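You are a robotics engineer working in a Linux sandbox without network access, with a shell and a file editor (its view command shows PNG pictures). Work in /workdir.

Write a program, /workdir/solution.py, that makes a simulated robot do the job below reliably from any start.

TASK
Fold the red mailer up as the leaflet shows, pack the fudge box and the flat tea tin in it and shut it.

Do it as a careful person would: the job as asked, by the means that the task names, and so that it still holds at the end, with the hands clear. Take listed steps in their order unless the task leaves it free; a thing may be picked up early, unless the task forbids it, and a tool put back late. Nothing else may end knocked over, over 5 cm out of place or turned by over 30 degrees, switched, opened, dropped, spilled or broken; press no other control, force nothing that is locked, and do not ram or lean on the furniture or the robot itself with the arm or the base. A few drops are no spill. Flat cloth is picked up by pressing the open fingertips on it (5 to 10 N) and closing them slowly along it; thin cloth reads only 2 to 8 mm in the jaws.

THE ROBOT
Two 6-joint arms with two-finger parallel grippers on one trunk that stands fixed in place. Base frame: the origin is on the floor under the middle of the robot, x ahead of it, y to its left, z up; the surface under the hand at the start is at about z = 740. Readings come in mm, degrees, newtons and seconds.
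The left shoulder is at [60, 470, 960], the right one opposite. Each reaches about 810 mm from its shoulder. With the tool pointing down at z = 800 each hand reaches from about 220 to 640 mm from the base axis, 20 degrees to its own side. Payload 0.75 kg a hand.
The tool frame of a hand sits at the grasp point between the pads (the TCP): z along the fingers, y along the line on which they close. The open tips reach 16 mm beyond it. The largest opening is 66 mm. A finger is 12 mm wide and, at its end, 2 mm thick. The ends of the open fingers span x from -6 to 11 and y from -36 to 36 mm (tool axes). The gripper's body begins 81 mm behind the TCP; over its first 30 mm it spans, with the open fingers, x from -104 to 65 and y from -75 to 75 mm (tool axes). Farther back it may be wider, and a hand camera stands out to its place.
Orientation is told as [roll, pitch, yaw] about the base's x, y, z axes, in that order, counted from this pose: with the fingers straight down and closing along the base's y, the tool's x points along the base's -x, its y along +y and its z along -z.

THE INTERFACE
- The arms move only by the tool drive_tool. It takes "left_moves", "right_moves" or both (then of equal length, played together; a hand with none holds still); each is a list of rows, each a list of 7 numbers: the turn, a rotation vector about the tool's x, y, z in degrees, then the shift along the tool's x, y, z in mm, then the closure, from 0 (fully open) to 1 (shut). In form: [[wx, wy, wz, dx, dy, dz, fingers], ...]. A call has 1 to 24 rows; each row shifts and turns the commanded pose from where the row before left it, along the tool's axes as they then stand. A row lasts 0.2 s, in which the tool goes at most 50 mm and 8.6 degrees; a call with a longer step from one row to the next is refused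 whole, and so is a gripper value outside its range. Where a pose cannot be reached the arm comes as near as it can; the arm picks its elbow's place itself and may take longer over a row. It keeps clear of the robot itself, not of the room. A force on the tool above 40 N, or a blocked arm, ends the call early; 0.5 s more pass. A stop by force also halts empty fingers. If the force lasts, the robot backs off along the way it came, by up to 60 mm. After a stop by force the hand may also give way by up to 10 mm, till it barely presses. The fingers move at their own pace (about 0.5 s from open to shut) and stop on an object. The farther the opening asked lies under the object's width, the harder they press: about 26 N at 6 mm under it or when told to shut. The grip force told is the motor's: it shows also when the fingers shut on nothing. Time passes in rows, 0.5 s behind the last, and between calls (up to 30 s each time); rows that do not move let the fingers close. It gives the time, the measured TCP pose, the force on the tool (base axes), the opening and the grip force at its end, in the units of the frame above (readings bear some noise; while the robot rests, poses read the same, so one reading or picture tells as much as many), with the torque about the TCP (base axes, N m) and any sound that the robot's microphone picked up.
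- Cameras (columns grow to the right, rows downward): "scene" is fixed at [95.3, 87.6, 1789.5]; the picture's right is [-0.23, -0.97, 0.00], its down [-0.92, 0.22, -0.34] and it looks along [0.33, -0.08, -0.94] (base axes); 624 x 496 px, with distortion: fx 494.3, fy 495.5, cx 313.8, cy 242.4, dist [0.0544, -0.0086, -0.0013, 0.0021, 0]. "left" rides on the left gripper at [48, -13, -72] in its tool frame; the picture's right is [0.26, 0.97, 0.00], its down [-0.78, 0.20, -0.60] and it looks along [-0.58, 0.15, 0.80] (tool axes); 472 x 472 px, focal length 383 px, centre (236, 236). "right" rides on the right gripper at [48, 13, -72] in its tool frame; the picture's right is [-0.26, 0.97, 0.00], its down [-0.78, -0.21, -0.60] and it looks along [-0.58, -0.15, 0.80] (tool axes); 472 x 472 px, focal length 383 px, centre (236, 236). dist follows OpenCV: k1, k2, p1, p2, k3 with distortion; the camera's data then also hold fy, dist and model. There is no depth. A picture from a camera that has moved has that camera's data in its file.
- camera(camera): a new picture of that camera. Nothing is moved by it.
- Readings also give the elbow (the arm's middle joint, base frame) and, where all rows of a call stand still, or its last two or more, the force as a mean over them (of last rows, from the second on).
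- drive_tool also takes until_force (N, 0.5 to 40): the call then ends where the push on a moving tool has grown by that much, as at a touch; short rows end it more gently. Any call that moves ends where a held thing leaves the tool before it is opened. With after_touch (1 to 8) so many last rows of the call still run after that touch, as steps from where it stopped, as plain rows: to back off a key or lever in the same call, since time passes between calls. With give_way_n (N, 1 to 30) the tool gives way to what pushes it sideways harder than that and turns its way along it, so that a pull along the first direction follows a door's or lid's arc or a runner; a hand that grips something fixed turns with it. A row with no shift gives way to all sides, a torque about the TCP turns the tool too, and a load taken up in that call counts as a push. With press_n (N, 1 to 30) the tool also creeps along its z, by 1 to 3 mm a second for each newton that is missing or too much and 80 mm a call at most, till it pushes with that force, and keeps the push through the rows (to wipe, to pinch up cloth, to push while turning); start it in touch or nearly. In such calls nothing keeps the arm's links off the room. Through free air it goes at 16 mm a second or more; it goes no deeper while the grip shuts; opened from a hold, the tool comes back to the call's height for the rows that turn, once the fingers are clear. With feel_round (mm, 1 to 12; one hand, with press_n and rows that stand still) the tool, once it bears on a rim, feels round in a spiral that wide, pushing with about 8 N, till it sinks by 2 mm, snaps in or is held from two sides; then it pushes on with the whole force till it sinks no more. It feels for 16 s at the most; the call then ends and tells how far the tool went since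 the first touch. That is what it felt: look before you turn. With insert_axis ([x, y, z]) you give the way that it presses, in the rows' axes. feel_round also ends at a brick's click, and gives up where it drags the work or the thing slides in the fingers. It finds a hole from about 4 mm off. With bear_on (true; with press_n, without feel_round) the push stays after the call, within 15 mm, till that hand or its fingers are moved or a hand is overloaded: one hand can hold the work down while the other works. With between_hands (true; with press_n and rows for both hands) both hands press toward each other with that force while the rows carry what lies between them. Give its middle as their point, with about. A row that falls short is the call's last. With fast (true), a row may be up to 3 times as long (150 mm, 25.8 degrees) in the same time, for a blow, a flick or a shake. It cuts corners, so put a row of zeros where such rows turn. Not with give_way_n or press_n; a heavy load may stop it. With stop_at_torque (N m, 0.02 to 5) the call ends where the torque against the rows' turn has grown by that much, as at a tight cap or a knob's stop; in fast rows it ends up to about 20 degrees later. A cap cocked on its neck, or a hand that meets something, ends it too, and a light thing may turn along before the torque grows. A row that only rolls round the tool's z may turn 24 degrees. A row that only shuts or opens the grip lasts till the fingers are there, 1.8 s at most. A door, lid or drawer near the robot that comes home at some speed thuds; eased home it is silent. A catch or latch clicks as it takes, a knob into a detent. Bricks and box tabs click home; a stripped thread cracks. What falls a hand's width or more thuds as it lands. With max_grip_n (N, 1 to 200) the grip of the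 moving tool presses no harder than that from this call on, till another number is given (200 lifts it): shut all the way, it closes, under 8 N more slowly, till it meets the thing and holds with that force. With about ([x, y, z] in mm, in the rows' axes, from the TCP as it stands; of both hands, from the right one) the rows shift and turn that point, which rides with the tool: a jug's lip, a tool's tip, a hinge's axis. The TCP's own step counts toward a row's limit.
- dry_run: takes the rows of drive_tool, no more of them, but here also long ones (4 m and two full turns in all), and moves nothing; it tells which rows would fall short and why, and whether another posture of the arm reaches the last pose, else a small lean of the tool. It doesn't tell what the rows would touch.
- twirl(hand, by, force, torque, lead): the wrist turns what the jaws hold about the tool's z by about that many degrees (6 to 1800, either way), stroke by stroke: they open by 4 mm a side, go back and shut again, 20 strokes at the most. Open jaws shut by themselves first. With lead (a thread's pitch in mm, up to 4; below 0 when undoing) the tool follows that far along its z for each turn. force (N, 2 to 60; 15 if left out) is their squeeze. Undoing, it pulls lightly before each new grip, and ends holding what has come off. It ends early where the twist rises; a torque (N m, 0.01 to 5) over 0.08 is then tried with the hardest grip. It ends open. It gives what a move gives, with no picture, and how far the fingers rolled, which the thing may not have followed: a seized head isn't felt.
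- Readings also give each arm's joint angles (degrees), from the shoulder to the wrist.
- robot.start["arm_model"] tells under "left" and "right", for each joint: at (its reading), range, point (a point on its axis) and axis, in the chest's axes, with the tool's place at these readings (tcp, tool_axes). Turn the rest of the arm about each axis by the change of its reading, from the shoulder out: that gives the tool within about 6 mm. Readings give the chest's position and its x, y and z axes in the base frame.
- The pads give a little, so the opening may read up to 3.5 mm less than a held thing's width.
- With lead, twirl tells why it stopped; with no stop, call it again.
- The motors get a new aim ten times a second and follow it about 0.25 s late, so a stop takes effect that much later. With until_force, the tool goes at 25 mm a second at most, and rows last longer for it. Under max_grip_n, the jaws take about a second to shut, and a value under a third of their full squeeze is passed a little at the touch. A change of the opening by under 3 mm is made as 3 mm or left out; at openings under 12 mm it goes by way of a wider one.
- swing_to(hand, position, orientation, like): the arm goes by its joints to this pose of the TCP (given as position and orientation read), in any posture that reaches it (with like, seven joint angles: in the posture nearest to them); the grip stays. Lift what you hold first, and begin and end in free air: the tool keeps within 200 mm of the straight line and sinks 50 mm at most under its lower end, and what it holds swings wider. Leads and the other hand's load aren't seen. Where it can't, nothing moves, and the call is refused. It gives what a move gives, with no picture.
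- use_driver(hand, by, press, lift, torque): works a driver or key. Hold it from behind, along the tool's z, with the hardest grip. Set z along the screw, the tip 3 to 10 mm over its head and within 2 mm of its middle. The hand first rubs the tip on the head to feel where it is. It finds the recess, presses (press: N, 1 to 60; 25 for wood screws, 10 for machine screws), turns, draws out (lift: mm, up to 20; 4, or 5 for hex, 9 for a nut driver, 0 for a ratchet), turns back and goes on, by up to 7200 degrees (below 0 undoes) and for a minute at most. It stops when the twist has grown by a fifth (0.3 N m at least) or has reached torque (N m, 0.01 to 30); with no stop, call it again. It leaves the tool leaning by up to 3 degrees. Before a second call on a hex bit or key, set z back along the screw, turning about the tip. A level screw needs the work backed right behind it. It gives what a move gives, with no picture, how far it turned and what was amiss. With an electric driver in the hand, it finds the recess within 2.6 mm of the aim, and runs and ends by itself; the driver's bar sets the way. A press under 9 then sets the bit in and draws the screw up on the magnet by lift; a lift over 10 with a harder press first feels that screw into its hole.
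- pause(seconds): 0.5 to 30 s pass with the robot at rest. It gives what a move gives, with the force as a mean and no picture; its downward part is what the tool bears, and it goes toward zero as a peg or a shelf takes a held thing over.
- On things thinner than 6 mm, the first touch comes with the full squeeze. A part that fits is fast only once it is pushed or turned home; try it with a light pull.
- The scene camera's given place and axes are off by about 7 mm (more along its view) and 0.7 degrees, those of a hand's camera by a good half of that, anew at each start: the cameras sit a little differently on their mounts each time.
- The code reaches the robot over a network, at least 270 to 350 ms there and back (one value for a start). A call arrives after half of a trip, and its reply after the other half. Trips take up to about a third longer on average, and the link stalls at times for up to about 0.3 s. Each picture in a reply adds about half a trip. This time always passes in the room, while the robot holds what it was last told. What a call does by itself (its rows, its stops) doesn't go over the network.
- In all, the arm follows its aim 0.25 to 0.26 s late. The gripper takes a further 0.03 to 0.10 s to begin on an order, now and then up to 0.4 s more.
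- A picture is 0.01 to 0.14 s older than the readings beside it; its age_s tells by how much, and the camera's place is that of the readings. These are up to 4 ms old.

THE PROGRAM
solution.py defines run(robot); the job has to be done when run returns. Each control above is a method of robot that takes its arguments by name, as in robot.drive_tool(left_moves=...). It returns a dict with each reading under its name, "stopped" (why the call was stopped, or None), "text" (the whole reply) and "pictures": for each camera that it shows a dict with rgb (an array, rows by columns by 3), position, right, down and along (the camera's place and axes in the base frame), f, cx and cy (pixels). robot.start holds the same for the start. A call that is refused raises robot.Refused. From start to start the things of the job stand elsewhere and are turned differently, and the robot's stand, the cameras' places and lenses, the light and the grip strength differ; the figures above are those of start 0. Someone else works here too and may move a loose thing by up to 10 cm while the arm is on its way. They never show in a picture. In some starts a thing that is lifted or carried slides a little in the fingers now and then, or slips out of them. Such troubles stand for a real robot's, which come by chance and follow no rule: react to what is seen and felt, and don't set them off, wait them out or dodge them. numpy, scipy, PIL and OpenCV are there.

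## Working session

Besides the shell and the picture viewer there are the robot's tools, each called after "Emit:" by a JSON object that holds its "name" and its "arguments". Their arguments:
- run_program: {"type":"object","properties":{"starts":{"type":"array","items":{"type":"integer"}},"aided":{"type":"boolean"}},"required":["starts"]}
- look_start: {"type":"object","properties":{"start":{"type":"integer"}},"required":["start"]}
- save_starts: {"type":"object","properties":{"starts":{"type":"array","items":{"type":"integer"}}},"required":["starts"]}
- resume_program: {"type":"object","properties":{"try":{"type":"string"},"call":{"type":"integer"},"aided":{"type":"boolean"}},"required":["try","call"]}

Start 0 reads:
clock: 0.0
left_position: [269.0, 109.0, 1075.5]
left_orientation: [0.6, 0.4, 0.0]
left_wrist_force: [0.5, -0.4, -0.6]
left_ft_torque: [0.01, 0.0, -0.02]
left_grip_width: 66.0
left_grasp_force: 0.0
left_joint angles: [59.9, 12.2, 0.0, 71.1, 0.0, 97.4, 59.8]
left_elbow: [121.0, 365.1, 1241.1]
right_position: [339.5, -99.4, 1012.9]
right_orientation: [-0.6, 0.5, 0.2]
right_wrist_force: [-0.4, 0.2, 0.5]
right_ft_torque: [0.0, 0.02, -0.02]
right_grip_width: 66.0
right_grasp_force: 0.1
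right_joint angles: [53.0, 21.8, 0.0, 68.9, 0.0, 90.1, 52.8]
right_elbow: [161.0, -337.0, 1215.9]
chest position: [-0.1, -0.2, 960.2]
chest axes: [[1.0, 0.0004, 0.0], [-0.0004, 1.0, 0.0], [0.0, 0.0, 1.0]]
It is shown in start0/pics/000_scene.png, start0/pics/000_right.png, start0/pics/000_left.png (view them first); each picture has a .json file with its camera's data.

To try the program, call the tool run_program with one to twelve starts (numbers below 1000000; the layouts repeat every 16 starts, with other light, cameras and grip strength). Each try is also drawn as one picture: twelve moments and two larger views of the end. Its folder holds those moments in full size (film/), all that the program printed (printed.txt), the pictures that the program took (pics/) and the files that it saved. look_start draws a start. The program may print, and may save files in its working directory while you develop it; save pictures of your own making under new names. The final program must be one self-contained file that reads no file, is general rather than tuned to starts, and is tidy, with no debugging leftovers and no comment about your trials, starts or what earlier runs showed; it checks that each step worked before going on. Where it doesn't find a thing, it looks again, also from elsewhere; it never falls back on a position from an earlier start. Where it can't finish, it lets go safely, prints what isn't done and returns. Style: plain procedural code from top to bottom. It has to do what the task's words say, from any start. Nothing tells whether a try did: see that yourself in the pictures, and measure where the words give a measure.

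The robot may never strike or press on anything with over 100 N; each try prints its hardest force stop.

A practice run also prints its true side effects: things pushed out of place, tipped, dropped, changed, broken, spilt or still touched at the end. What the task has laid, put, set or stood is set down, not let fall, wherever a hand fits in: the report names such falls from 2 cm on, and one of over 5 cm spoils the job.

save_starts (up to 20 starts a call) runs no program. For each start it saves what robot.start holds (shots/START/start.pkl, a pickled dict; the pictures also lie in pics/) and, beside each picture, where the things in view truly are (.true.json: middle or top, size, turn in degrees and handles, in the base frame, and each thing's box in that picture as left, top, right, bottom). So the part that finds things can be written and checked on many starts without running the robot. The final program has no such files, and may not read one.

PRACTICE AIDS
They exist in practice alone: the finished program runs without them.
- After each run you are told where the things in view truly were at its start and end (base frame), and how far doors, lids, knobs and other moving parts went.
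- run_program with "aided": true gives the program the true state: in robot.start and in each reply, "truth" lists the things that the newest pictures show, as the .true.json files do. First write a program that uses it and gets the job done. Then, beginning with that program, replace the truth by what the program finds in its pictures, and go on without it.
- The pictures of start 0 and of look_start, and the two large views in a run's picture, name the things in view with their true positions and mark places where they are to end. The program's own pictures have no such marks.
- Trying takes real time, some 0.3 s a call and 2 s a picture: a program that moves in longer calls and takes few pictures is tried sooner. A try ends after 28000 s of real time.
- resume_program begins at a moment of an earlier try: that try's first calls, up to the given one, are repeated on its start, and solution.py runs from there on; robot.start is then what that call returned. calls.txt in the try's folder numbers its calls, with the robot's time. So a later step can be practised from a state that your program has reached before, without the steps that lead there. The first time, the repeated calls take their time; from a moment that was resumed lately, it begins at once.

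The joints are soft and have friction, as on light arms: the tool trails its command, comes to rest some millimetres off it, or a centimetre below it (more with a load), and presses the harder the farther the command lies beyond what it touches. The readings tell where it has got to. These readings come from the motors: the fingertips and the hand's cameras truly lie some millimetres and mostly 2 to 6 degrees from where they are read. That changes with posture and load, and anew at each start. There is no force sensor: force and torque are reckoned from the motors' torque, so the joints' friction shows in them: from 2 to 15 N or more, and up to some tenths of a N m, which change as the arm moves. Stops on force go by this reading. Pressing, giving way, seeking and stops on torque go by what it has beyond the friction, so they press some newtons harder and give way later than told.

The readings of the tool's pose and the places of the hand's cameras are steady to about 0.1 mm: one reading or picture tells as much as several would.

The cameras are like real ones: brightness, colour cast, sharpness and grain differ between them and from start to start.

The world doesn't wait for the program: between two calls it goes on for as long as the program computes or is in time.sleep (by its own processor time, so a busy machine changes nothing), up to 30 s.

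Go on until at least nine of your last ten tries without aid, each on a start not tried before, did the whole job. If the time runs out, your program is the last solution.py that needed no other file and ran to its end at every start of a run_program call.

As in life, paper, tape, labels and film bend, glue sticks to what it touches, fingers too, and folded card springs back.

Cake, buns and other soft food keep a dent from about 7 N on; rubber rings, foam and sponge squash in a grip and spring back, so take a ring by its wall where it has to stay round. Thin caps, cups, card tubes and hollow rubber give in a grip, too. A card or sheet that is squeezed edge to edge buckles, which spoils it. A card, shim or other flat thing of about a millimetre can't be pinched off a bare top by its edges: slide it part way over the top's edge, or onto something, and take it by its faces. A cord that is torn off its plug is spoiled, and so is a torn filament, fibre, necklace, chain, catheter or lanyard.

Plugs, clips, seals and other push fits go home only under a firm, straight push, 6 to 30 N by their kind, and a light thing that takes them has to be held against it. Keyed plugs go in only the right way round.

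```bash
cd /workdir; ls -laR . | head -50; cat start0/pics/*.json; nproc; free -g; python3 -c "import cv2, numpy, scipy; print(cv2.__version__, numpy.__version__, scipy.__version__)"
```

```text
.:
total 16
drwxr-xr-x  4 agent agent 4096 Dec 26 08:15 .
drwxr-xr-x 22 root  root  4096 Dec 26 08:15 ..
drwxr-xr-x  2 agent agent 4096 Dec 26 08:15 pics
drwxr-xr-x  3 agent agent 4096 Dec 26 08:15 start0

./pics:
total 8
drwxr-xr-x 2 agent agent 4096 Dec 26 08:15 .
drwxr-xr-x 4 agent agent 4096 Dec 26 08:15 ..

./start0:
total 12
drwxr-xr-x 3 agent agent 4096 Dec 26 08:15 .
drwxr-xr-x 4 agent agent 4096 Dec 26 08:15 ..
drwxr-xr-x 2 agent agent 4096 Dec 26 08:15 pics

./start0/pics:
total 1108
drwxr-xr-x 2 agent agent   4096 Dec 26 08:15 .
drwxr-xr-x 3 agent agent   4096 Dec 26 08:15 ..
-rw-r--r-- 1 agent agent    194 Jan  1  1970 000_left.json
-rw-r--r-- 1 agent agent 343386 Jan  1  1970 000_left.png
-rw-r--r-- 1 agent agent    198 Jan  1  1970 000_right.json
-rw-r--r-- 1 agent agent 308905 Jan  1  1970 000_right.png
-rw-r--r-- 1 agent agent    273 Jan  1  1970 000_scene.json
-rw-r--r-- 1 agent agent 455894 Jan  1  1970 000_scene.png
{"position": [221.5, 95.9, 1148.7], "right": [-0.2553, 0.9667, 0.0128], "down": [0.7803, 0.1982, 0.5932], "along": [0.5709, 0.1614, -0.805], "f": 382.9, "cx": 236.0, "cy": 236.0, "age_s": 0.047}{"position": [291.6, -86.2, 1085.7], "right": [0.2527, 0.9675, -0.0128], "down": [0.7821, -0.1964, 0.5915], "along": [0.5697, -0.1595, -0.8062], "f": 382.9, "cx": 236.0, "cy": 236.0, "age_s": 0.033}{"position": [95.3, 87.6, 1789.5], "right": [-0.2312, -0.9729, 0.0], "down": [-0.9165, 0.2178, -0.3356], "along": [0.3265, -0.0776, -0.942], "f": 494.3, "cx": 313.8, "cy": 242.4, "fy": 495.5, "dist": [0.0544, -0.0086, -0.0013, 0.0021, 0], "model": "radial", "age_s":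 0.042}2
               total        used        free      shared  buff/cache   available
Mem:               3           0           3           0           0           3
Swap:              0           0           0
4.12.0 2.3.5 1.16.1
```

View /workdir/start0/pics/000_scene.png

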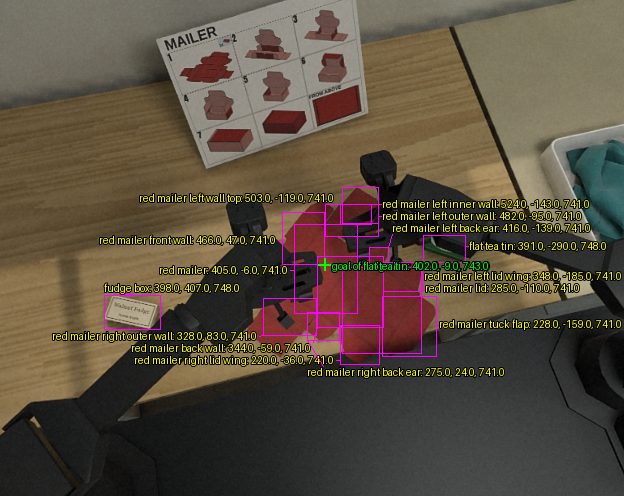

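View /workdir/start0/pics/000_right.png

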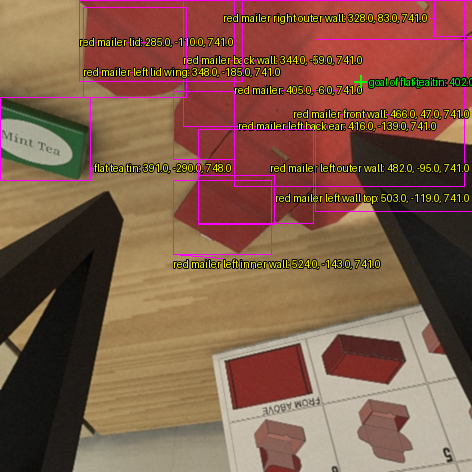

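View /workdir/start0/pics/000_left.png

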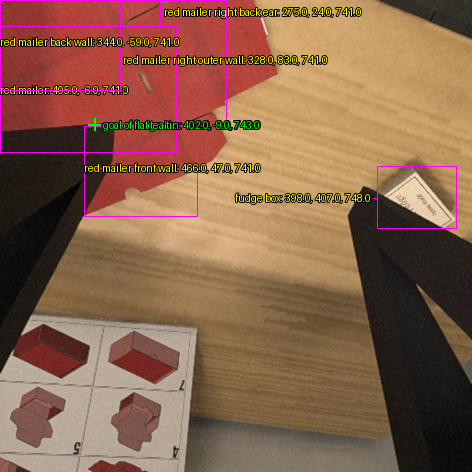

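Emit:
{"name": "save_starts", "arguments": {"starts": [0,1,2,3,4,5,6,7,8,9,10,11,12,13,14,15]}}

```text
shots/0: start.pkl, pics/000_scene.true.json, pics/000_right.true.json, pics/000_left.true.json
shots/1: start.pkl, pics/000_scene.true.json, pics/000_right.true.json, pics/000_left.true.json
shots/2: start.pkl, pics/000_scene.true.json, pics/000_right.true.json, pics/000_left.true.json
shots/3: start.pkl, pics/000_scene.true.json, pics/000_right.true.json, pics/000_left.true.json
shots/4: start.pkl, pics/000_scene.true.json, pics/000_right.true.json, pics/000_left.true.json
shots/5: start.pkl, pics/000_scene.true.json, pics/000_right.true.json, pics/000_left.true.json
shots/6: start.pkl, pics/000_scene.true.json, pics/000_right.true.json, pics/000_left.true.json
shots/7: start.pkl, pics/000_scene.true.json, pics/000_right.true.json, pics/000_left.true.json
shots/8: start.pkl, pics/000_scene.true.json, pics/000_right.true.json, pics/000_left.true.json
shots/9: start.pkl, pics/000_scene.true.json, pics/000_right.true.json, pics/000_left.true.json
shots/10: start.pkl, pics/000_scene.true.json, pics/000_right.true.json, pics/000_left.true.json
shots/11: start.pkl, pics/000_scene.true.json, pics/000_right.true.json, pics/000_left.true.json
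shots/12: start.pkl, pics/000_scene.true.json, pics/000_right.true.json, pics/000_left.true.json
shots/13: start.pkl, pics/000_scene.true.json, pics/000_right.true.json, pics/000_left.true.json
shots/14: start.pkl, pics/000_scene.true.json, pics/000_right.true.json, pics/000_left.true.json
shots/15: start.pkl, pics/000_scene.true.json, pics/000_right.true.json, pics/000_left.true.json
```

```bash
cd /workdir; ls -R shots/0; cat shots/0/pics/000_scene.true.json; echo; python3 -c "
import pickle
d=pickle.load(open('shots/0/start.pkl','rb'))
for k,v in d.items():
    if k=='pictures':
        for c,p in v.items(): print(c,{a:(b if a!='rgb' else b.shape) for a,b in p.items()})
    else: print(k,':',v)
"
```

```text
shots/0:
pics
start.pkl

shots/0/pics:
000_left.json
000_left.png
000_left.true.json
000_right.json
000_right.png
000_right.true.json
000_scene.json
000_scene.png
000_scene.true.json
{"time_s": 0.0, "things": [{"name": "red mailer", "centre": [405.0, -6.0, 741.0], "size": [176.0, 103.0, 3.0], "yaw": 131.0, "tilt": 0, "foot_top_z": [740.0, 743.0], "box": [294, 224, 357, 313]}, {"name": "fudge box", "centre": [398.0, 407.0, 748.0], "size": [100.0, 52.0, 17.0], "yaw": -116.0, "tilt": 0, "foot_top_z": [740.0, 757.0], "box": [104, 295, 160, 329]}, {"name": "red mailer inside", "top": [402.0, -9.0, 743.0], "size": [132.0, 76.0], "yaw": 131.0}, {"name": "flat tea tin", "centre": [391.0, -290.0, 748.0], "size": [90.0, 54.0, 17.0], "yaw": 57.0, "tilt": 0, "foot_top_z": [740.0, 757.0], "box": [423, 235, 465, 262]}, {"name": "red mailer back wall", "centre": [344.0, -59.0, 741.0], "moves": "turns", "axis": [-0.65, 0.76, 0.0], "pivot": [366.0, -40.0, 741.0], "now": -0.0, "shut_open": [90.0, 0.0], "box": [317, 256, 383, 327]}, {"name": "red mailer lid", "centre": [285.0, -110.0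, 741.0], "moves": "turns", "axis": [-0.65, 0.76, 0.0], "pivot": [322.0, -78.0, 741.0], "now": -0.0, "shut_open": [90.0, 0.0], "box": [342, 267, 421, 353]}, {"name": "red mailer left back ear", "centre": [416.0, -139.0, 741.0], "handles": [[430.0, -149.0, 741.0]], "moves": "turns", "axis": [-0.76, -0.65, 0.0], "pivot": [399.0, -123.0, 741.0], "now": 0.0, "shut_open": [90.0, 0.0], "box": [369, 247, 388, 264]}, {"name": "red mailer left lid wing", "centre": [348.0, -185.0, 741.0], "handles": [[354.0, -206.0, 741.0]], "moves": "turns", "axis": [-0.76, -0.65, 0.0], "pivot": [336.0, -167.0, 741.0], "now": 0.0, "shut_open": [90.0, 0.0], "box": [383, 262, 422, 291]}, {"name": "red mailer tuck flap", "centre": [228.0, -159.0, 741.0], "handles": [[214.0, -171.0, 741.0]], "moves": "turns", "axis": [-0.65, 0.76, 0.0], "pivot": [247.0, -143.0, 741.0], "now": -0.0, "shut_open": [90.0, 0.0], "box": [382, 296, 436, 356]}, {"name": "red mailer right lid wing", "centre": [220.0, -36.0, 741.0], "handles": [[199.0, -28.0, 741.0]], "moves": "turns", "axis": [0.76, 0.65, 0.0], "pivot": [235.0, -51.0, 741.0], "now": 0.0, "shut_open": [90.0, 0.0], "box": [340, 325, 379, 364]}, {"name": "red mailer right back ear", "centre": [275.0, 24.0, 741.0], "handles": [[267.0, 39.0, 741.0]], "moves": "turns", "axis": [0.76, 0.65, 0.0], "pivot": [288.0, 5.0, 741.0], "now": 0.0, "shut_open": [90.0, 0.0], "box": [307, 312, 339, 340]}, {"name": "red mailer left outer wall", "centre": [482.0, -95.0, 741.0], "moves": "turns", "axis": [-0.76, -0.65, 0.0], "pivot": [463.0, -73.0, 741.0], "now": -0.0, "shut_open": [90.0, 0.0], "box": [325, 204, 378, 236]}, {"name": "red mailer left wall top", "centre": [503.0, -119.0, 741.0], "moves": "turns", "axis": [-0.76, -0.65, 0.0], "pivot": [501.0, -117.0, 741.0], "now": -0.0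, "shut_open": [90.0, 0.0], "box": [340, 204, 371, 224]}, {"name": "red mailer right outer wall", "centre": [328.0, 83.0, 741.0], "moves": "turns", "axis": [0.76, 0.65, 0.0], "pivot": [347.0, 61.0, 741.0], "now": -0.0, "shut_open": [90.0, 0.0], "box": [263, 298, 316, 335]}, {"name": "red mailer front wall", "centre": [466.0, 47.0, 741.0], "moves": "turns", "axis": [0.65, -0.76, 0.0], "pivot": [444.0, 28.0, 741.0], "now": 0.0, "shut_open": [90.0, 0.0], "box": [282, 212, 324, 264]}, {"name": "red mailer left inner wall", "centre": [524.0, -143.0, 741.0], "handles": [[537.0, -159.0, 741.0]], "moves": "turns", "axis": [-0.76, -0.65, 0.0], "pivot": [505.0, -122.0, 741.0], "now": -0.0, "shut_open": [90.0, 0.0], "box": [342, 187, 378, 223]}]}
stopped : None
text : clock: 0.0
left_position: [269.0, 109.0, 1075.5]
left_orientation: [0.6, 0.4, 0.0]
left_wrist_force: [0.5, -0.4, -0.6]
left_ft_torque: [0.01, 0.0, -0.02]
left_grip_width: 66.0
left_grasp_force: 0.0
left_joint angles: [59.9, 12.2, 0.0, 71.1, 0.0, 97.4, 59.8]
left_elbow: [121.0, 365.1, 1241.1]
right_position: [339.5, -99.4, 1012.9]
right_orientation: [-0.6, 0.5, 0.2]
right_wrist_force: [-0.4, 0.2, 0.5]
right_ft_torque: [0.0, 0.02, -0.02]
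right_grip_width: 66.0
right_grasp_force: 0.1
right_joint angles: [53.0, 21.8, 0.0, 68.9, 0.0, 90.1, 52.8]
right_elbow: [161.0, -337.0, 1215.9]
chest position: [-0.1, -0.2, 960.2]
chest axes: [[1.0, 0.0004, 0.0], [-0.0004, 1.0, 0.0], [0.0, 0.0, 1.0]]
clock : 0.0
left_position : [269.0, 109.0, 1075.5]
left_orientation : [0.6, 0.4, 0.0]
left_wrist_force : [0.5, -0.4, -0.6]
left_ft_torque : [0.01, 0.0, -0.02]
left_grip_width : 66.0
left_grasp_force : 0.0
left_joint angles : [59.9, 12.2, 0.0, 71.1, 0.0, 97.4, 59.8]
left_elbow : [121.0, 365.1, 1241.1]
right_position : [339.5, -99.4, 1012.9]
right_orientation : [-0.6, 0.5, 0.2]
right_wrist_force : [-0.4, 0.2, 0.5]
right_ft_torque : [0.0, 0.02, -0.02]
right_grip_width : 66.0
right_grasp_force : 0.1
right_joint angles : [53.0, 21.8, 0.0, 68.9, 0.0, 90.1, 52.8]
right_elbow : [161.0, -337.0, 1215.9]
chest position : [-0.1, -0.2, 960.2]
chest axes : [[1.0, 0.0004, 0.0], [-0.0004, 1.0, 0.0], [0.0, 0.0, 1.0]]
scene {'position': array([  95.3,   87.6, 1789.5]), 'right': array([-0.2312, -0.9729,  0.    ]), 'down': array([-0.9165,  0.2178, -0.3356]), 'along': array([ 0.3265, -0.0776, -0.942 ]), 'f': 494.3, 'cx': 313.8, 'cy': 242.4, 'fy': 495.5, 'dist': array([ 0.0544, -0.0086, -0.0013,  0.0021,  0.    ]), 'model': 'radial', 'age_s': 0.042, 'rgb': (496, 624, 3)}
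right {'position': array([ 291.6,  -86.2, 1085.7]), 'right': array([ 0.2527,  0.9675, -0.0128]), 'down': array([ 0.7821, -0.1964,  0.5915]), 'along': array([ 0.5697, -0.1595, -0.8062]), 'f': 382.9, 'cx': 236.0, 'cy': 236.0, 'age_s': 0.033, 'rgb': (472, 472, 3)}
left {'position': array([ 221.5,   95.9, 1148.7]), 'right': array([-0.2553,  0.9667,  0.0128]), 'down': array([0.7803, 0.1982, 0.5932]), 'along': array([ 0.5709,  0.1614, -0.805 ]), 'f': 382.9, 'cx': 236.0, 'cy': 236.0, 'age_s': 0.047, 'rgb': (472, 472, 3)}
arm_model : {'left': {'at': [59.92, 12.24, 0.0, 71.09, 0.04, 97.4, 59.81], 'range': [[-175.0, 175.0], [-104.0, 70.0], [0.0, 0.0], [2.0, 178.0], [-175.0, 175.0], [-105.0, 126.0], [-175.0, 175.0]], 'point': [[60.0, 470.0, -48.0], [60.0, 470.0, 0.0], [60.0, 470.0, 0.0], [121.0, 364.6, 280.6], [220.6, 192.7, 303.8], [270.4, 106.8, 315.4], [269.6, 107.9, 210.7]], 'axis': [[0.0, 0.0, -1.0], [0.8654, 0.5011, 0.0], [0.0, 0.0, 0.0], [0.8654, 0.5011, 0.0], [-0.4977, 0.8595, -0.1162], [0.8654, 0.5011, -0.0007], [0.007, -0.0107, 0.9999]], 'slides': [False, False, False, False, False, False, False], 'tcp': [269.0, 108.9, 115.7], 'tool_axes': [[-1.0, 0.0012, 0.0062], [0.0013, 0.9999, 0.0107], [-0.0062, 0.0107, -0.9999]]}, 'right': {'at': [52.97, 21.84, 0.0, 68.85, 0.05, 90.12, 52.77], 'range': [[-175.0, 175.0], [-104.0, 70.0], [0.0, 0.0], [2.0, 178.0], [-175.0, 175.0], [-105.0, 126.0], [-175.0, 175.0]], 'point': [[60.0, -470.0, -48.1], [60.0, -470.0, 0.0], [60.0, -470.0, 0.0], [160.5, -336.8, 256.3], [281.0, -177.1, 253.9], [341.2, -97.3, 252.7], [340.2, -98.5, 148.0]], 'axis': [[0.0, 0.0, 1.0], [-0.7983, 0.6023, 0.0], [0.0, 0.0, 0.0], [-0.7983, 0.6023, 0.0], [0.6022, 0.7982, -0.0121], [-0.7983, 0.6023, 0.0008], [-0.0093, -0.0109, -0.9999]], 'slides': [False, False, False, False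, False, False, False], 'tcp': [339.4, -99.5, 53.0], 'tool_axes': [[-1.0, -0.0026, 0.0085], [-0.0027, 0.9999, -0.0109], [-0.0085, -0.0109, -0.9999]]}}
```

```bash
cd /workdir; python3 -c "
from PIL import Image
import numpy as np
ims=[Image.open(f'shots/{i}/pics/000_scene.png') for i in range(16)]
print([im.size for im in ims])
for k in range(4):
    W=Image.new('RGB',(624*2,496*2))
    for j in range(4): W.paste(ims[k*4+j],((j%2)*624,(j//2)*496))
    W.save(f'/tmp/m{k}.png')
"
```

```text
[(624, 496), (624, 496), (624, 496), (624, 496), (624, 496), (624, 496), (624, 496), (624, 496), (624, 496), (624, 496), (624, 496), (624, 496), (624, 496), (624, 496), (624, 496), (624, 496)]
```

View /tmp/m0.png

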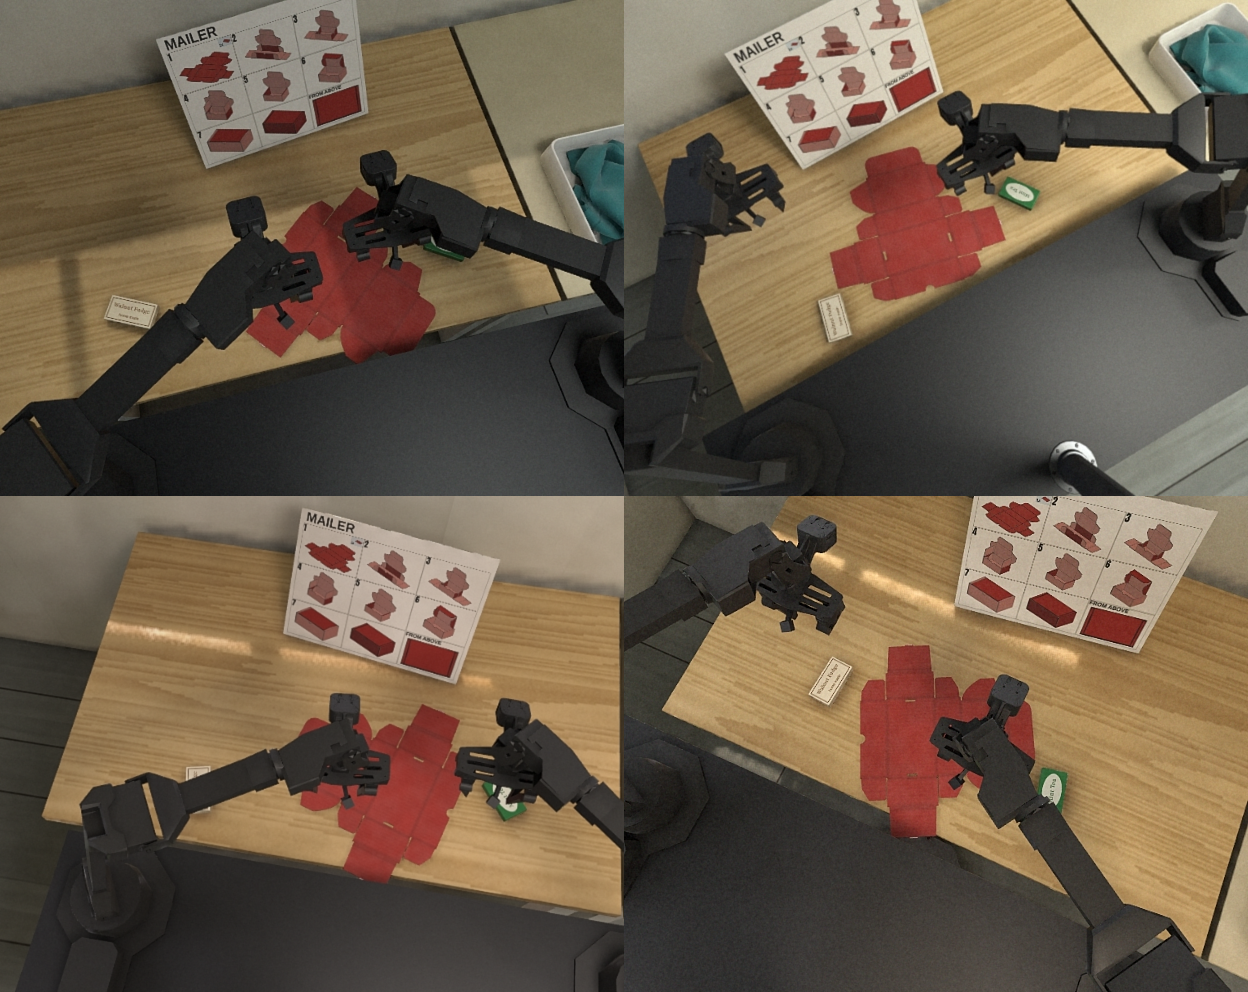

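View /tmp/m1.png

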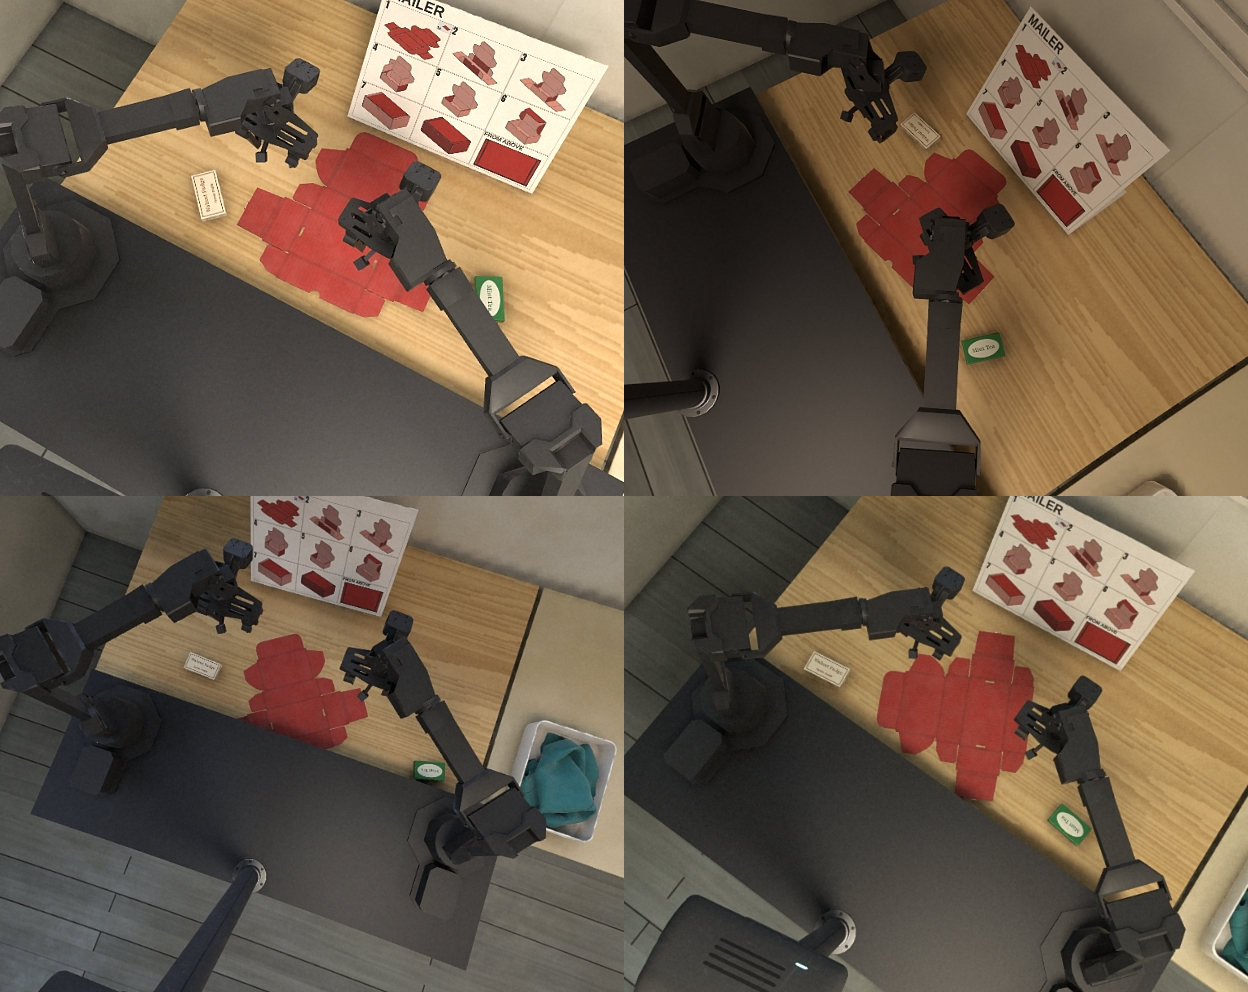

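View /tmp/m2.png

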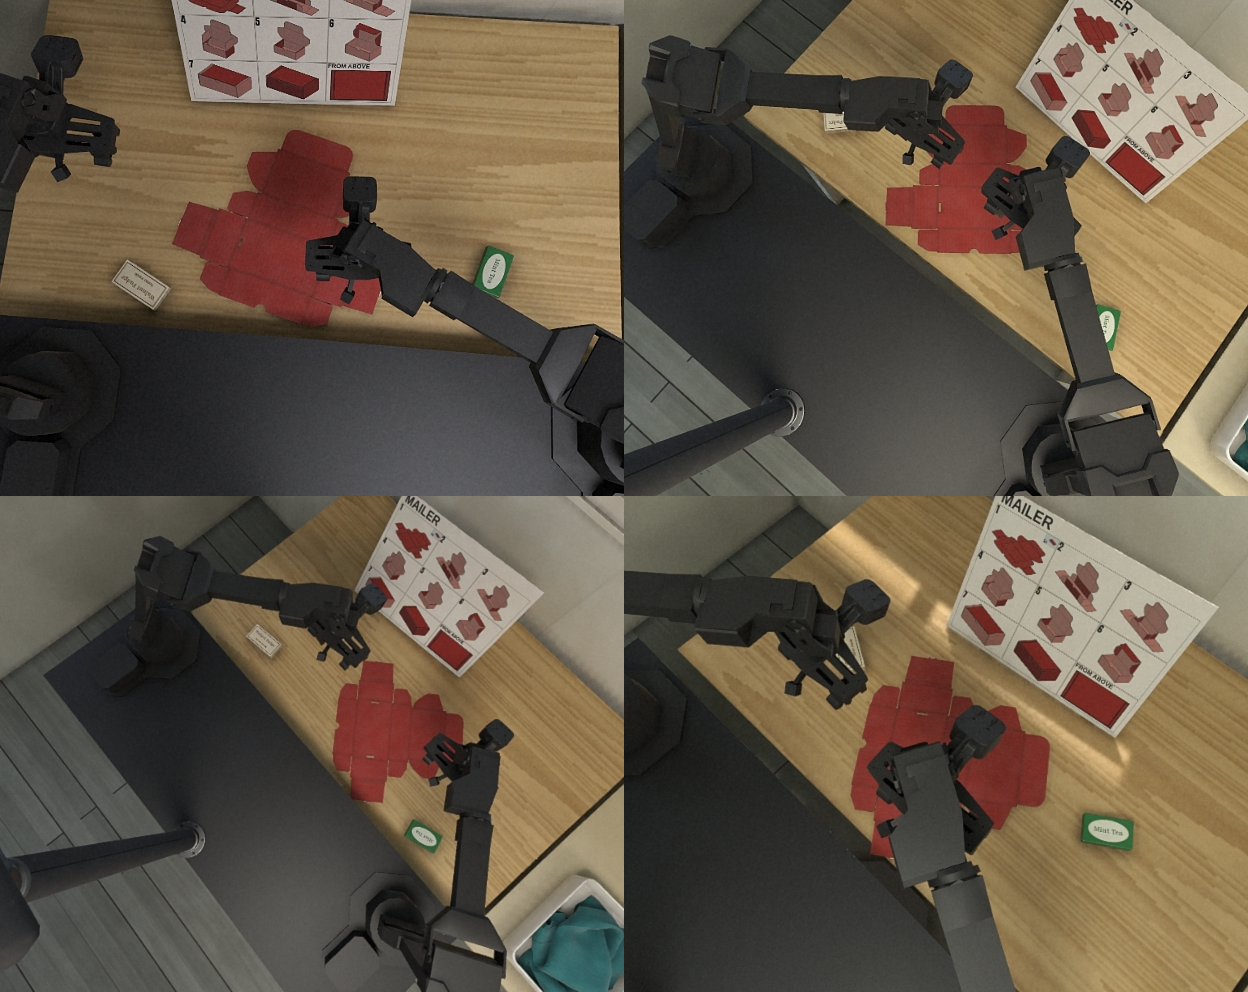

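View /tmp/m3.png

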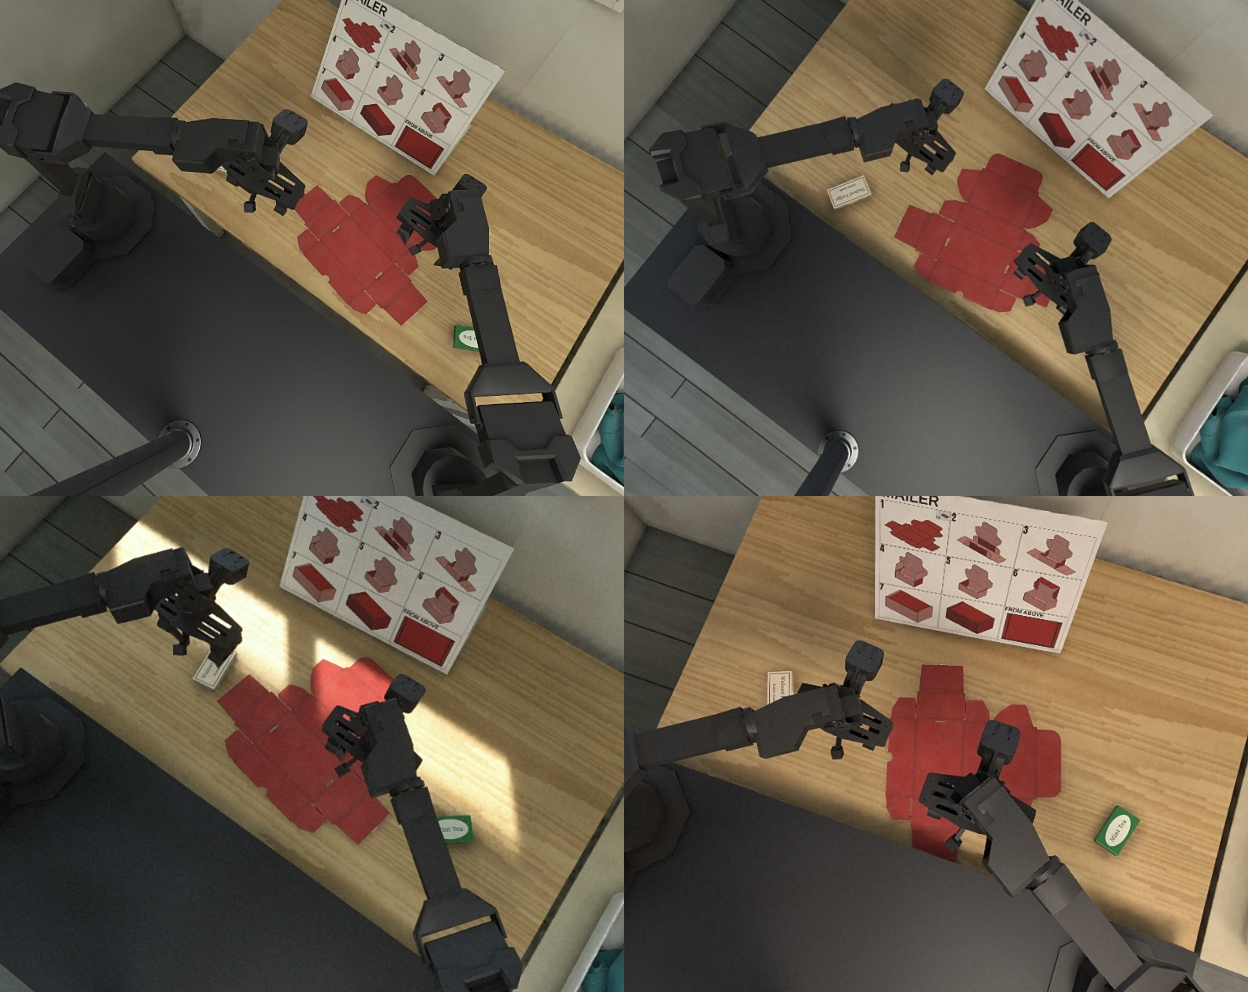

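```bash
cd /workdir; cat > /tmp/t.py <<'E'
import json,glob,numpy as np,pickle
for i in range(16):
    th={}
    for f in glob.glob(f'shots/{i}/pics/*.true.json'):
        for t in json.load(open(f))['things']: th[t['name']]=t
    d=pickle.load(open(f'shots/{i}/start.pkl','rb'))
    m=th['red mailer']
    print(i,m['centre'],m['size'],m['yaw'],'| inside',th.get('red mailer inside',{}).get('size'),'| fudge',[th.get('fudge box',{}).get(k) for k in('centre','size','yaw')],'| tin',[th.get('flat tea tin',{}).get(k) for k in('centre','size','yaw')], len(th))
    print('     ',d['left_position'],d['right_position'],d['chest position'],d['scene']['position'] if 'scene' in d else d['pictures']['scene']['position'])
print(d.keys())
for i in (1,7,10,6):
    th={}
    for f in glob.glob(f'shots/{i}/pics/*.true.json'):
        for t in json.load(open(f))['things']: th[t['name']]=t
    m=th['red mailer'];a=np.radians(m['yaw']);R=np.array([[np.cos(a),np.sin(a),0],[-np.sin(a),np.cos(a),0],[0,0,1]]);c=np.array(m['centre'])
    print(i,m)
    for n,t in th.items():
        if 'pivot' in t: print('  ',n,np.round(R@(t['centre']-c)),'piv',np.round(R@(t['pivot']-c)),'ax',np.round(R@t['axis'],1),[np.round(R@(h-c)) for h in t.get('handles',[])],t['now'],t['shut_open'])
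E
python3 /tmp/t.py
python3 -c "
from PIL import Image
im=Image.open('shots/4/pics/000_scene.png').crop((340,0,624,200)).resize((1420,1000),Image.LANCZOS); im.save('/tmp/a.png')
"
```

```text
0 [405.0, -6.0, 741.0] [176.0, 103.0, 3.0] 131.0 | inside [132.0, 76.0] | fudge [[398.0, 407.0, 748.0], [100.0, 52.0, 17.0], -116.0] | tin [[391.0, -290.0, 748.0], [90.0, 54.0, 17.0], 57.0] 16
      [269.0, 109.0, 1075.5] [339.5, -99.4, 1012.9] [-0.1, -0.2, 960.2] [  95.3   87.6 1789.5]
1 [337.0, 51.0, 741.0] [176.0, 103.0, 3.0] -102.0 | inside [132.0, 76.0] | fudge [[276.0, 298.0, 748.0], [100.0, 52.0, 17.0], -10.0] | tin [[333.0, -232.0, 748.0], [90.0, 54.0, 17.0], 34.0] 16
      [469.2, 295.5, 979.3] [339.9, -98.1, 989.6] [0.1, 0.0, 959.9] [  80.9  116.9 1732.7]
2 [398.0, -40.0, 741.0] [176.0, 103.0, 3.0] -17.0 | inside [132.0, 76.0] | fudge [[325.0, 394.0, 748.0], [100.0, 52.0, 17.0], 12.0] | tin [[418.0, -250.0, 748.0], [90.0, 54.0, 17.0], 36.0] 16
      [274.7, 93.9, 1058.3] [319.0, -154.2, 1035.3] [0.0, 0.0, 960.1] [ -76.7   74.3 2112.3]
3 [381.0, 89.0, 741.0] [176.0, 103.0, 3.0] -154.0 | inside [132.0, 76.0] | fudge [[421.0, 300.0, 748.0], [100.0, 52.0, 17.0], -4.0] | tin [[393.0, -224.0, 748.0], [90.0, 54.0, 17.0], 11.0] 16
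      [451.4, 294.1, 990.2] [345.2, -75.0, 972.4] [-0.0, -0.1, 960.0] [ 184.9  -70.9 1738.4]
4 [342.0, 28.0, 741.0] [176.0, 103.0, 3.0] -88.0 | inside [132.0, 76.0] | fudge [[315.0, 317.0, 748.0], [100.0, 52.0, 17.0], 43.0] | tin [[387.0, -285.0, 748.0], [90.0, 54.0, 17.0], -154.0] 16
      [379.4, 175.3, 992.3] [280.8, -73.9, 1043.5] [-0.0, -0.0, 960.2] [ -16.8 -127.  2052.2]
5 [357.0, 87.0, 741.0] [176.0, 103.0, 3.0] -74.0 | inside [132.0, 76.0] | fudge [[500.0, 326.0, 748.0], [100.0, 52.0, 17.0], 103.0] | tin [[343.0, -228.0, 748.0], [90.0, 54.0, 17.0], -18.0] 16
      [366.9, 262.2, 984.2] [348.4, -61.0, 968.0] [0.0, -0.1, 959.9] [ 236.3 -199.6 1734. ]
6 [243.0, 26.0, 741.0] [176.0, 103.0, 3.0] -56.0 | inside [132.0, 76.0] | fudge [[300.0, 352.0, 748.0], [100.0, 52.0, 17.0], -93.0] | tin [[224.0, -394.0, 748.0], [90.0, 54.0, 17.0], 105.0] 16
      [364.1, 206.0, 1049.5] [330.2, -128.0, 1058.8] [-0.1, -0.0, 960.0] [  96.7  -71.2 1847.4]
7 [391.0, 13.0, 741.0] [176.0, 103.0, 3.0] 27.0 | inside [132.0, 76.0] | fudge [[254.0, 391.0, 748.0], [100.0, 52.0, 17.0], -82.0] | tin [[283.0, -297.0, 748.0], [90.0, 54.0, 17.0], 84.0] 16
      [371.6, 191.8, 1005.6] [331.2, -125.4, 1016.1] [-0.2, -0.1, 960.1] [  23.4  -70.4 2149. ]
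8 [331.0, 123.0, 741.0] [176.0, 103.0, 3.0] -105.0 | inside [132.0, 76.0] | fudge [[254.0, 383.0, 748.0], [100.0, 52.0, 17.0], 62.0] | tin [[335.0, -294.0, 748.0], [90.0, 54.0, 17.0], 162.0] 16
      [414.3, 396.5, 1043.6] [289.2, -8.6, 945.6] [0.0, -0.0, 960.0] [ 176.2   37.4 1807.2]
9 [385.0, -31.0, 741.0] [176.0, 103.0, 3.0] -52.0 | inside [132.0, 76.0] | fudge [[361.0, 351.0, 748.0], [100.0, 52.0, 17.0], 135.0] | tin [[343.0, -423.0, 748.0], [90.0, 54.0, 17.0], -158.0] 16
      [343.7, 85.6, 1011.1] [321.9, -147.5, 1061.1] [-0.2, -0.0, 959.9] [  94.7 -159.1 1805.7]
10 [366.0, -89.0, 741.0] [176.0, 103.0, 3.0] -137.0 | inside [132.0, 76.0] | fudge [[296.0, 330.0, 748.0], [100.0, 52.0, 17.0], -81.0] | tin [[267.0, -403.0, 748.0], [90.0, 54.0, 17.0], 108.0] 16
      [345.0, 81.2, 1035.0] [353.4, -280.1, 999.1] [0.2, 0.0, 959.9] [  87.7 -153.7 1833.5]
11 [398.0, 80.0, 741.0] [176.0, 103.0, 3.0] -146.0 | inside [132.0, 76.0] | fudge [[460.0, 338.0, 748.0], [100.0, 52.0, 17.0], 59.0] | tin [[528.0, -287.0, 748.0], [90.0, 54.0, 17.0], -57.0] 16
      [317.3, 157.6, 1038.2] [276.8, -87.3, 1069.9] [-0.2, 0.1, 960.1] [ 179.  -202.1 1726.9]
12 [372.0, -49.0, 741.0] [176.0, 103.0, 3.0] -102.0 | inside [132.0, 76.0] | fudge [[351.0, 414.0, 748.0], [100.0, 52.0, 17.0], 106.0] | tin [[360.0, -397.0, 748.0], [90.0, 54.0, 17.0], 118.0] 16
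      [264.8, 118.8, 1073.3] [384.6, -163.9, 987.2] [-0.0, -0.0, 960.2] [  72.  -151.3 1791.6]
13 [330.0, -1.0, 741.0] [176.0, 103.0, 3.0] -79.0 | inside [132.0, 76.0] | fudge [[269.0, 352.0, 748.0], [100.0, 52.0, 17.0], 148.0] | tin [[351.0, -321.0, 748.0], [90.0, 54.0, 17.0], 112.0] 16
      [403.9, 225.9, 971.2] [333.5, -117.7, 1003.0] [0.1, -0.3, 960.1] [ 217.9   47.7 1848.5]
14 [375.0, 67.0, 741.0] [176.0, 103.0, 3.0] -101.0 | inside [132.0, 76.0] | fudge [[428.0, 331.0, 748.0], [100.0, 52.0, 17.0], 9.0] | tin [[418.0, -258.0, 748.0], [90.0, 54.0, 17.0], -52.0] 16
      [346.0, 236.0, 1069.3] [345.8, -75.6, 1023.3] [0.1, 0.0, 960.0] [  37.4 -176.8 2029.9]
15 [369.0, -40.0, 741.0] [176.0, 103.0, 3.0] -163.0 | inside [132.0, 76.0] | fudge [[386.0, 332.0, 748.0], [100.0, 52.0, 17.0], -158.0] | tin [[349.0, -436.0, 748.0], [90.0, 54.0, 17.0], -16.0] 16
      [336.8, 110.1, 997.4] [261.0, -126.9, 1073.0] [-0.0, 0.1, 959.9] [ 211.6  -95.4 1855.7]
dict_keys(['stopped', 'text', 'clock', 'left_position', 'left_orientation', 'left_wrist_force', 'left_ft_torque', 'left_grip_width', 'left_grasp_force', 'left_joint angles', 'left_elbow', 'right_position', 'right_orientation', 'right_wrist_force', 'right_ft_torque', 'right_grip_width', 'right_grasp_force', 'right_joint angles', 'right_elbow', 'chest position', 'chest axes', 'pictures', 'arm_model'])
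1 {'name': 'red mailer', 'centre': [337.0, 51.0, 741.0], 'size': [176.0, 103.0, 3.0], 'yaw': -102.0, 'tilt': 0, 'foot_top_z': [740.0, 743.0]}
   red mailer right wall top [149.  -1.   0.] piv [146.  -1.   0.] ax [-0. -1.  0.] [] -0.0 [90.0, 0.0]
   red mailer right outer wall [118.  -1.   0.] piv [88. -1.  0.] ax [-0. -1.  0.] [] -0.0 [90.0, 0.0]
   red mailer right inner wall [181.  -0.   0.] piv [152.  -0.   0.] ax [-0. -1.  0.] [array([202.,  -1.,   0.])] -0.0 [90.0, 0.0]
   red mailer right back ear [107.  78.   0.] piv [85. 80.  0.] ax [-0. -1.  0.] [array([124.,  74.,   0.])] 0.0 [90.0, 0.0]
   red mailer left inner wall [-182.    0.    0.] piv [-153.    0.    0.] ax [0. 1. 0.] [array([-202.,   -0.,    0.])] -0.0 [90.0, 0.0]
   red mailer right front ear [107. -80.   0.] piv [ 85. -82.   0.] ax [-0. -1.  0.] [array([124., -76.,   0.])] -0.0 [90.0, 0.0]
   red mailer left wall top [-150.   -0.    0.] piv [-146.   -0.    0.] ax [0. 1. 0.] [] -0.0 [90.0, 0.0]
   red mailer right lid wing [ 98. 159.   0.] piv [ 77. 157.   0.] ax [-0. -1.  0.] [array([118., 169.,   0.])] 0.0 [90.0, 0.0]
   red mailer left back ear [-108.   79.    0.] piv [-85.  81.   0.] ax [0. 1. 0.] [array([-124.,   75.,    0.])] 0.0 [90.0, 0.0]
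   red mailer back wall [ 0. 81.  0.] piv [-1. 51.  0.] ax [ 1. -0.  0.] [] -0.0 [90.0, 0.0]
   red mailer left outer wall [-117.   -0.    0.] piv [-89.  -0.   0.] ax [0. 1. 0.] [] -0.0 [90.0, 0.0]
   red mailer left lid wing [-98. 159.   0.] piv [-77. 157.   0.] ax [0. 1. 0.] [array([-118.,  170.,    0.])] 0.0 [90.0, 0.0]
7 {'name': 'red mailer', 'centre': [391.0, 13.0, 741.0], 'size': [176.0, 103.0, 3.0], 'yaw': 27.0, 'tilt': 0, 'foot_top_z': [740.0, 743.0], 'box': [0, 0, 102, 93]}
   red mailer right lid wing [ 99. 159.   0.] piv [ 78. 158.   0.] ax [-0. -1.  0.] [array([119., 169.,   0.])] 0.0 [90.0, 0.0]
   red mailer lid [  2. 160.   0.] piv [  1. 110.   0.] ax [ 1. -0.  0.] [] -0.0 [90.0, 0.0]
   red mailer left front ear [-108.  -78.    0.] piv [-86. -81.   0.] ax [0. 1. 0.] [array([-125.,  -74.,    0.])] -0.0 [90.0, 0.0]
   red mailer tuck flap [  2. 235.   0.] piv [  1. 209.   0.] ax [ 1. -0.  0.] [array([  2., 253.,   0.])] -0.0 [90.0, 0.0]
   red mailer right back ear [108.  78.   0.] piv [86. 81.  0.] ax [-0. -1.  0.] [array([125.,  74.,   0.])] 0.0 [90.0, 0.0]
   red mailer back wall [ 1. 80.  0.] piv [ 0. 51.  0.] ax [ 1. -0.  0.] [] -0.0 [90.0, 0.0]
   red mailer left outer wall [-117.    1.    0.] piv [-88.   1.   0.] ax [0. 1. 0.] [] -0.0 [90.0, 0.0]
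   red mailer left wall top [-150.    1.    0.] piv [-146.    2.    0.] ax [0. 1. 0.] [] -0.0 [90.0, 0.0]
   red mailer front wall [ -1. -80.   0.] piv [ -0. -51.   0.] ax [-1.  0.  0.] [] 0.0 [90.0, 0.0]
   red mailer left inner wall [-181.    1.    0.] piv [-153.    2.    0.] ax [0. 1. 0.] [array([-202.,    2.,    0.])] -0.0 [90.0, 0.0]
   red mailer left lid wing [-97. 160.   0.] piv [-76. 159.   0.] ax [0. 1. 0.] [array([-117.,  171.,    0.])] 0.0 [90.0, 0.0]
   red mailer right outer wall [118.  -0.   0.] piv [89. -0.  0.] ax [-0. -1.  0.] [] -0.0 [90.0, 0.0]
10 {'name': 'red mailer', 'centre': [366.0, -89.0, 741.0], 'size': [176.0, 103.0, 3.0], 'yaw': -137.0, 'tilt': 0, 'foot_top_z': [740.0, 743.0], 'box': [0, 0, 136, 94]}
   red mailer right lid wing [ 98. 160.   0.] piv [ 77. 158.   0.] ax [-0. -1.  0.] [array([118., 170.,   0.])] 0.0 [90.0, 0.0]
   red mailer right back ear [108.  79.   0.] piv [85. 81.  0.] ax [-0. -1.  0.] [array([125.,  75.,   0.])] 0.0 [90.0, 0.0]
   red mailer right wall top [150.  -0.   0.] piv [146.   0.   0.] ax [-0. -1.  0.] [] -0.0 [90.0, 0.0]
   red mailer right outer wall [117.  -0.   0.] piv [88. -0.  0.] ax [-0. -1.  0.] [] -0.0 [90.0, 0.0]
   red mailer right inner wall [181.  -1.   0.] piv [153.  -0.   0.] ax [-0. -1.  0.] [array([202.,  -0.,   0.])] -0.0 [90.0, 0.0]
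   red mailer lid [ -1. 159.   0.] piv [ -0. 110.   0.] ax [ 1. -0.  0.] [] -0.0 [90.0, 0.0]
   red mailer back wall [ 0. 81.  0.] piv [-0. 51.  0.] ax [ 1. -0.  0.] [] -0.0 [90.0, 0.0]
   red mailer left front ear [-107.  -79.    0.] piv [-86. -82.   0.] ax [0. 1. 0.] [array([-125.,  -75.,    0.])] -0.0 [90.0, 0.0]
   red mailer tuck flap [ -0. 234.   0.] piv [ -0. 209.   0.] ax [ 1. -0.  0.] [array([ -0., 252.,   0.])] -0.0 [90.0, 0.0]
   red mailer front wall [ -0. -81.   0.] piv [ -0. -52.   0.] ax [-1.  0.  0.] [] 0.0 [90.0, 0.0]
   red mailer left outer wall [-117.    0.    0.] piv [-88.  -0.   0.] ax [0. 1. 0.] [] -0.0 [90.0, 0.0]
   red mailer left wall top [-149.   -0.    0.] piv [-146.   -0.    0.] ax [0. 1. 0.] [] -0.0 [90.0, 0.0]
6 {'name': 'red mailer', 'centre': [243.0, 26.0, 741.0], 'size': [176.0, 103.0, 3.0], 'yaw': -56.0, 'tilt': 0, 'foot_top_z': [740.0, 743.0]}
   red mailer left lid wing [-97. 161.   0.] piv [-75. 158.   0.] ax [0. 1. 0.] [array([-116.,  171.,    0.])] 0.0 [90.0, 0.0]
   red mailer right inner wall [181.  -2.   0.] piv [154.  -1.   0.] ax [-0. -1.  0.] [array([203.,  -2.,   0.])] -0.0 [90.0, 0.0]
   red mailer right wall top [150.  -1.   0.] piv [146.  -1.   0.] ax [-0. -1.  0.] [] -0.0 [90.0, 0.0]
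   red mailer tuck flap [  3. 235.   0.] piv [  3. 209.   0.] ax [ 1. -0.  0.] [array([  3., 253.,   0.])] -0.0 [90.0, 0.0]
   red mailer right outer wall [118.  -1.   0.] piv [89. -1.  0.] ax [-0. -1.  0.] [] -0.0 [90.0, 0.0]
   red mailer lid [  1. 159.   0.] piv [  1. 109.   0.] ax [ 1. -0.  0.] [] -0.0 [90.0, 0.0]
   red mailer right front ear [107. -79.   0.] piv [ 84. -82.   0.] ax [-0. -1.  0.] [array([124., -76.,   0.])] -0.0 [90.0, 0.0]
   red mailer left back ear [-106.   80.    0.] piv [-84.  82.   0.] ax [0. 1. 0.] [array([-124.,   76.,    0.])] 0.0 [90.0, 0.0]
   red mailer right back ear [108.  78.   0.] piv [86. 81.  0.] ax [-0. -1.  0.] [array([125.,  75.,   0.])] 0.0 [90.0, 0.0]
   red mailer back wall [ 1. 80.  0.] piv [ 1. 51.  0.] ax [ 1. -0.  0.] [] -0.0 [90.0, 0.0]
   red mailer right lid wing [100. 159.   0.] piv [ 78. 157.   0.] ax [-0. -1.  0.] [array([120., 169.,   0.])] 0.0 [90.0, 0.0]
   red mailer front wall [ -1. -80.   0.] piv [ -0. -52.   0.] ax [-1.  0.  0.] [] 0.0 [90.0, 0.0]
```

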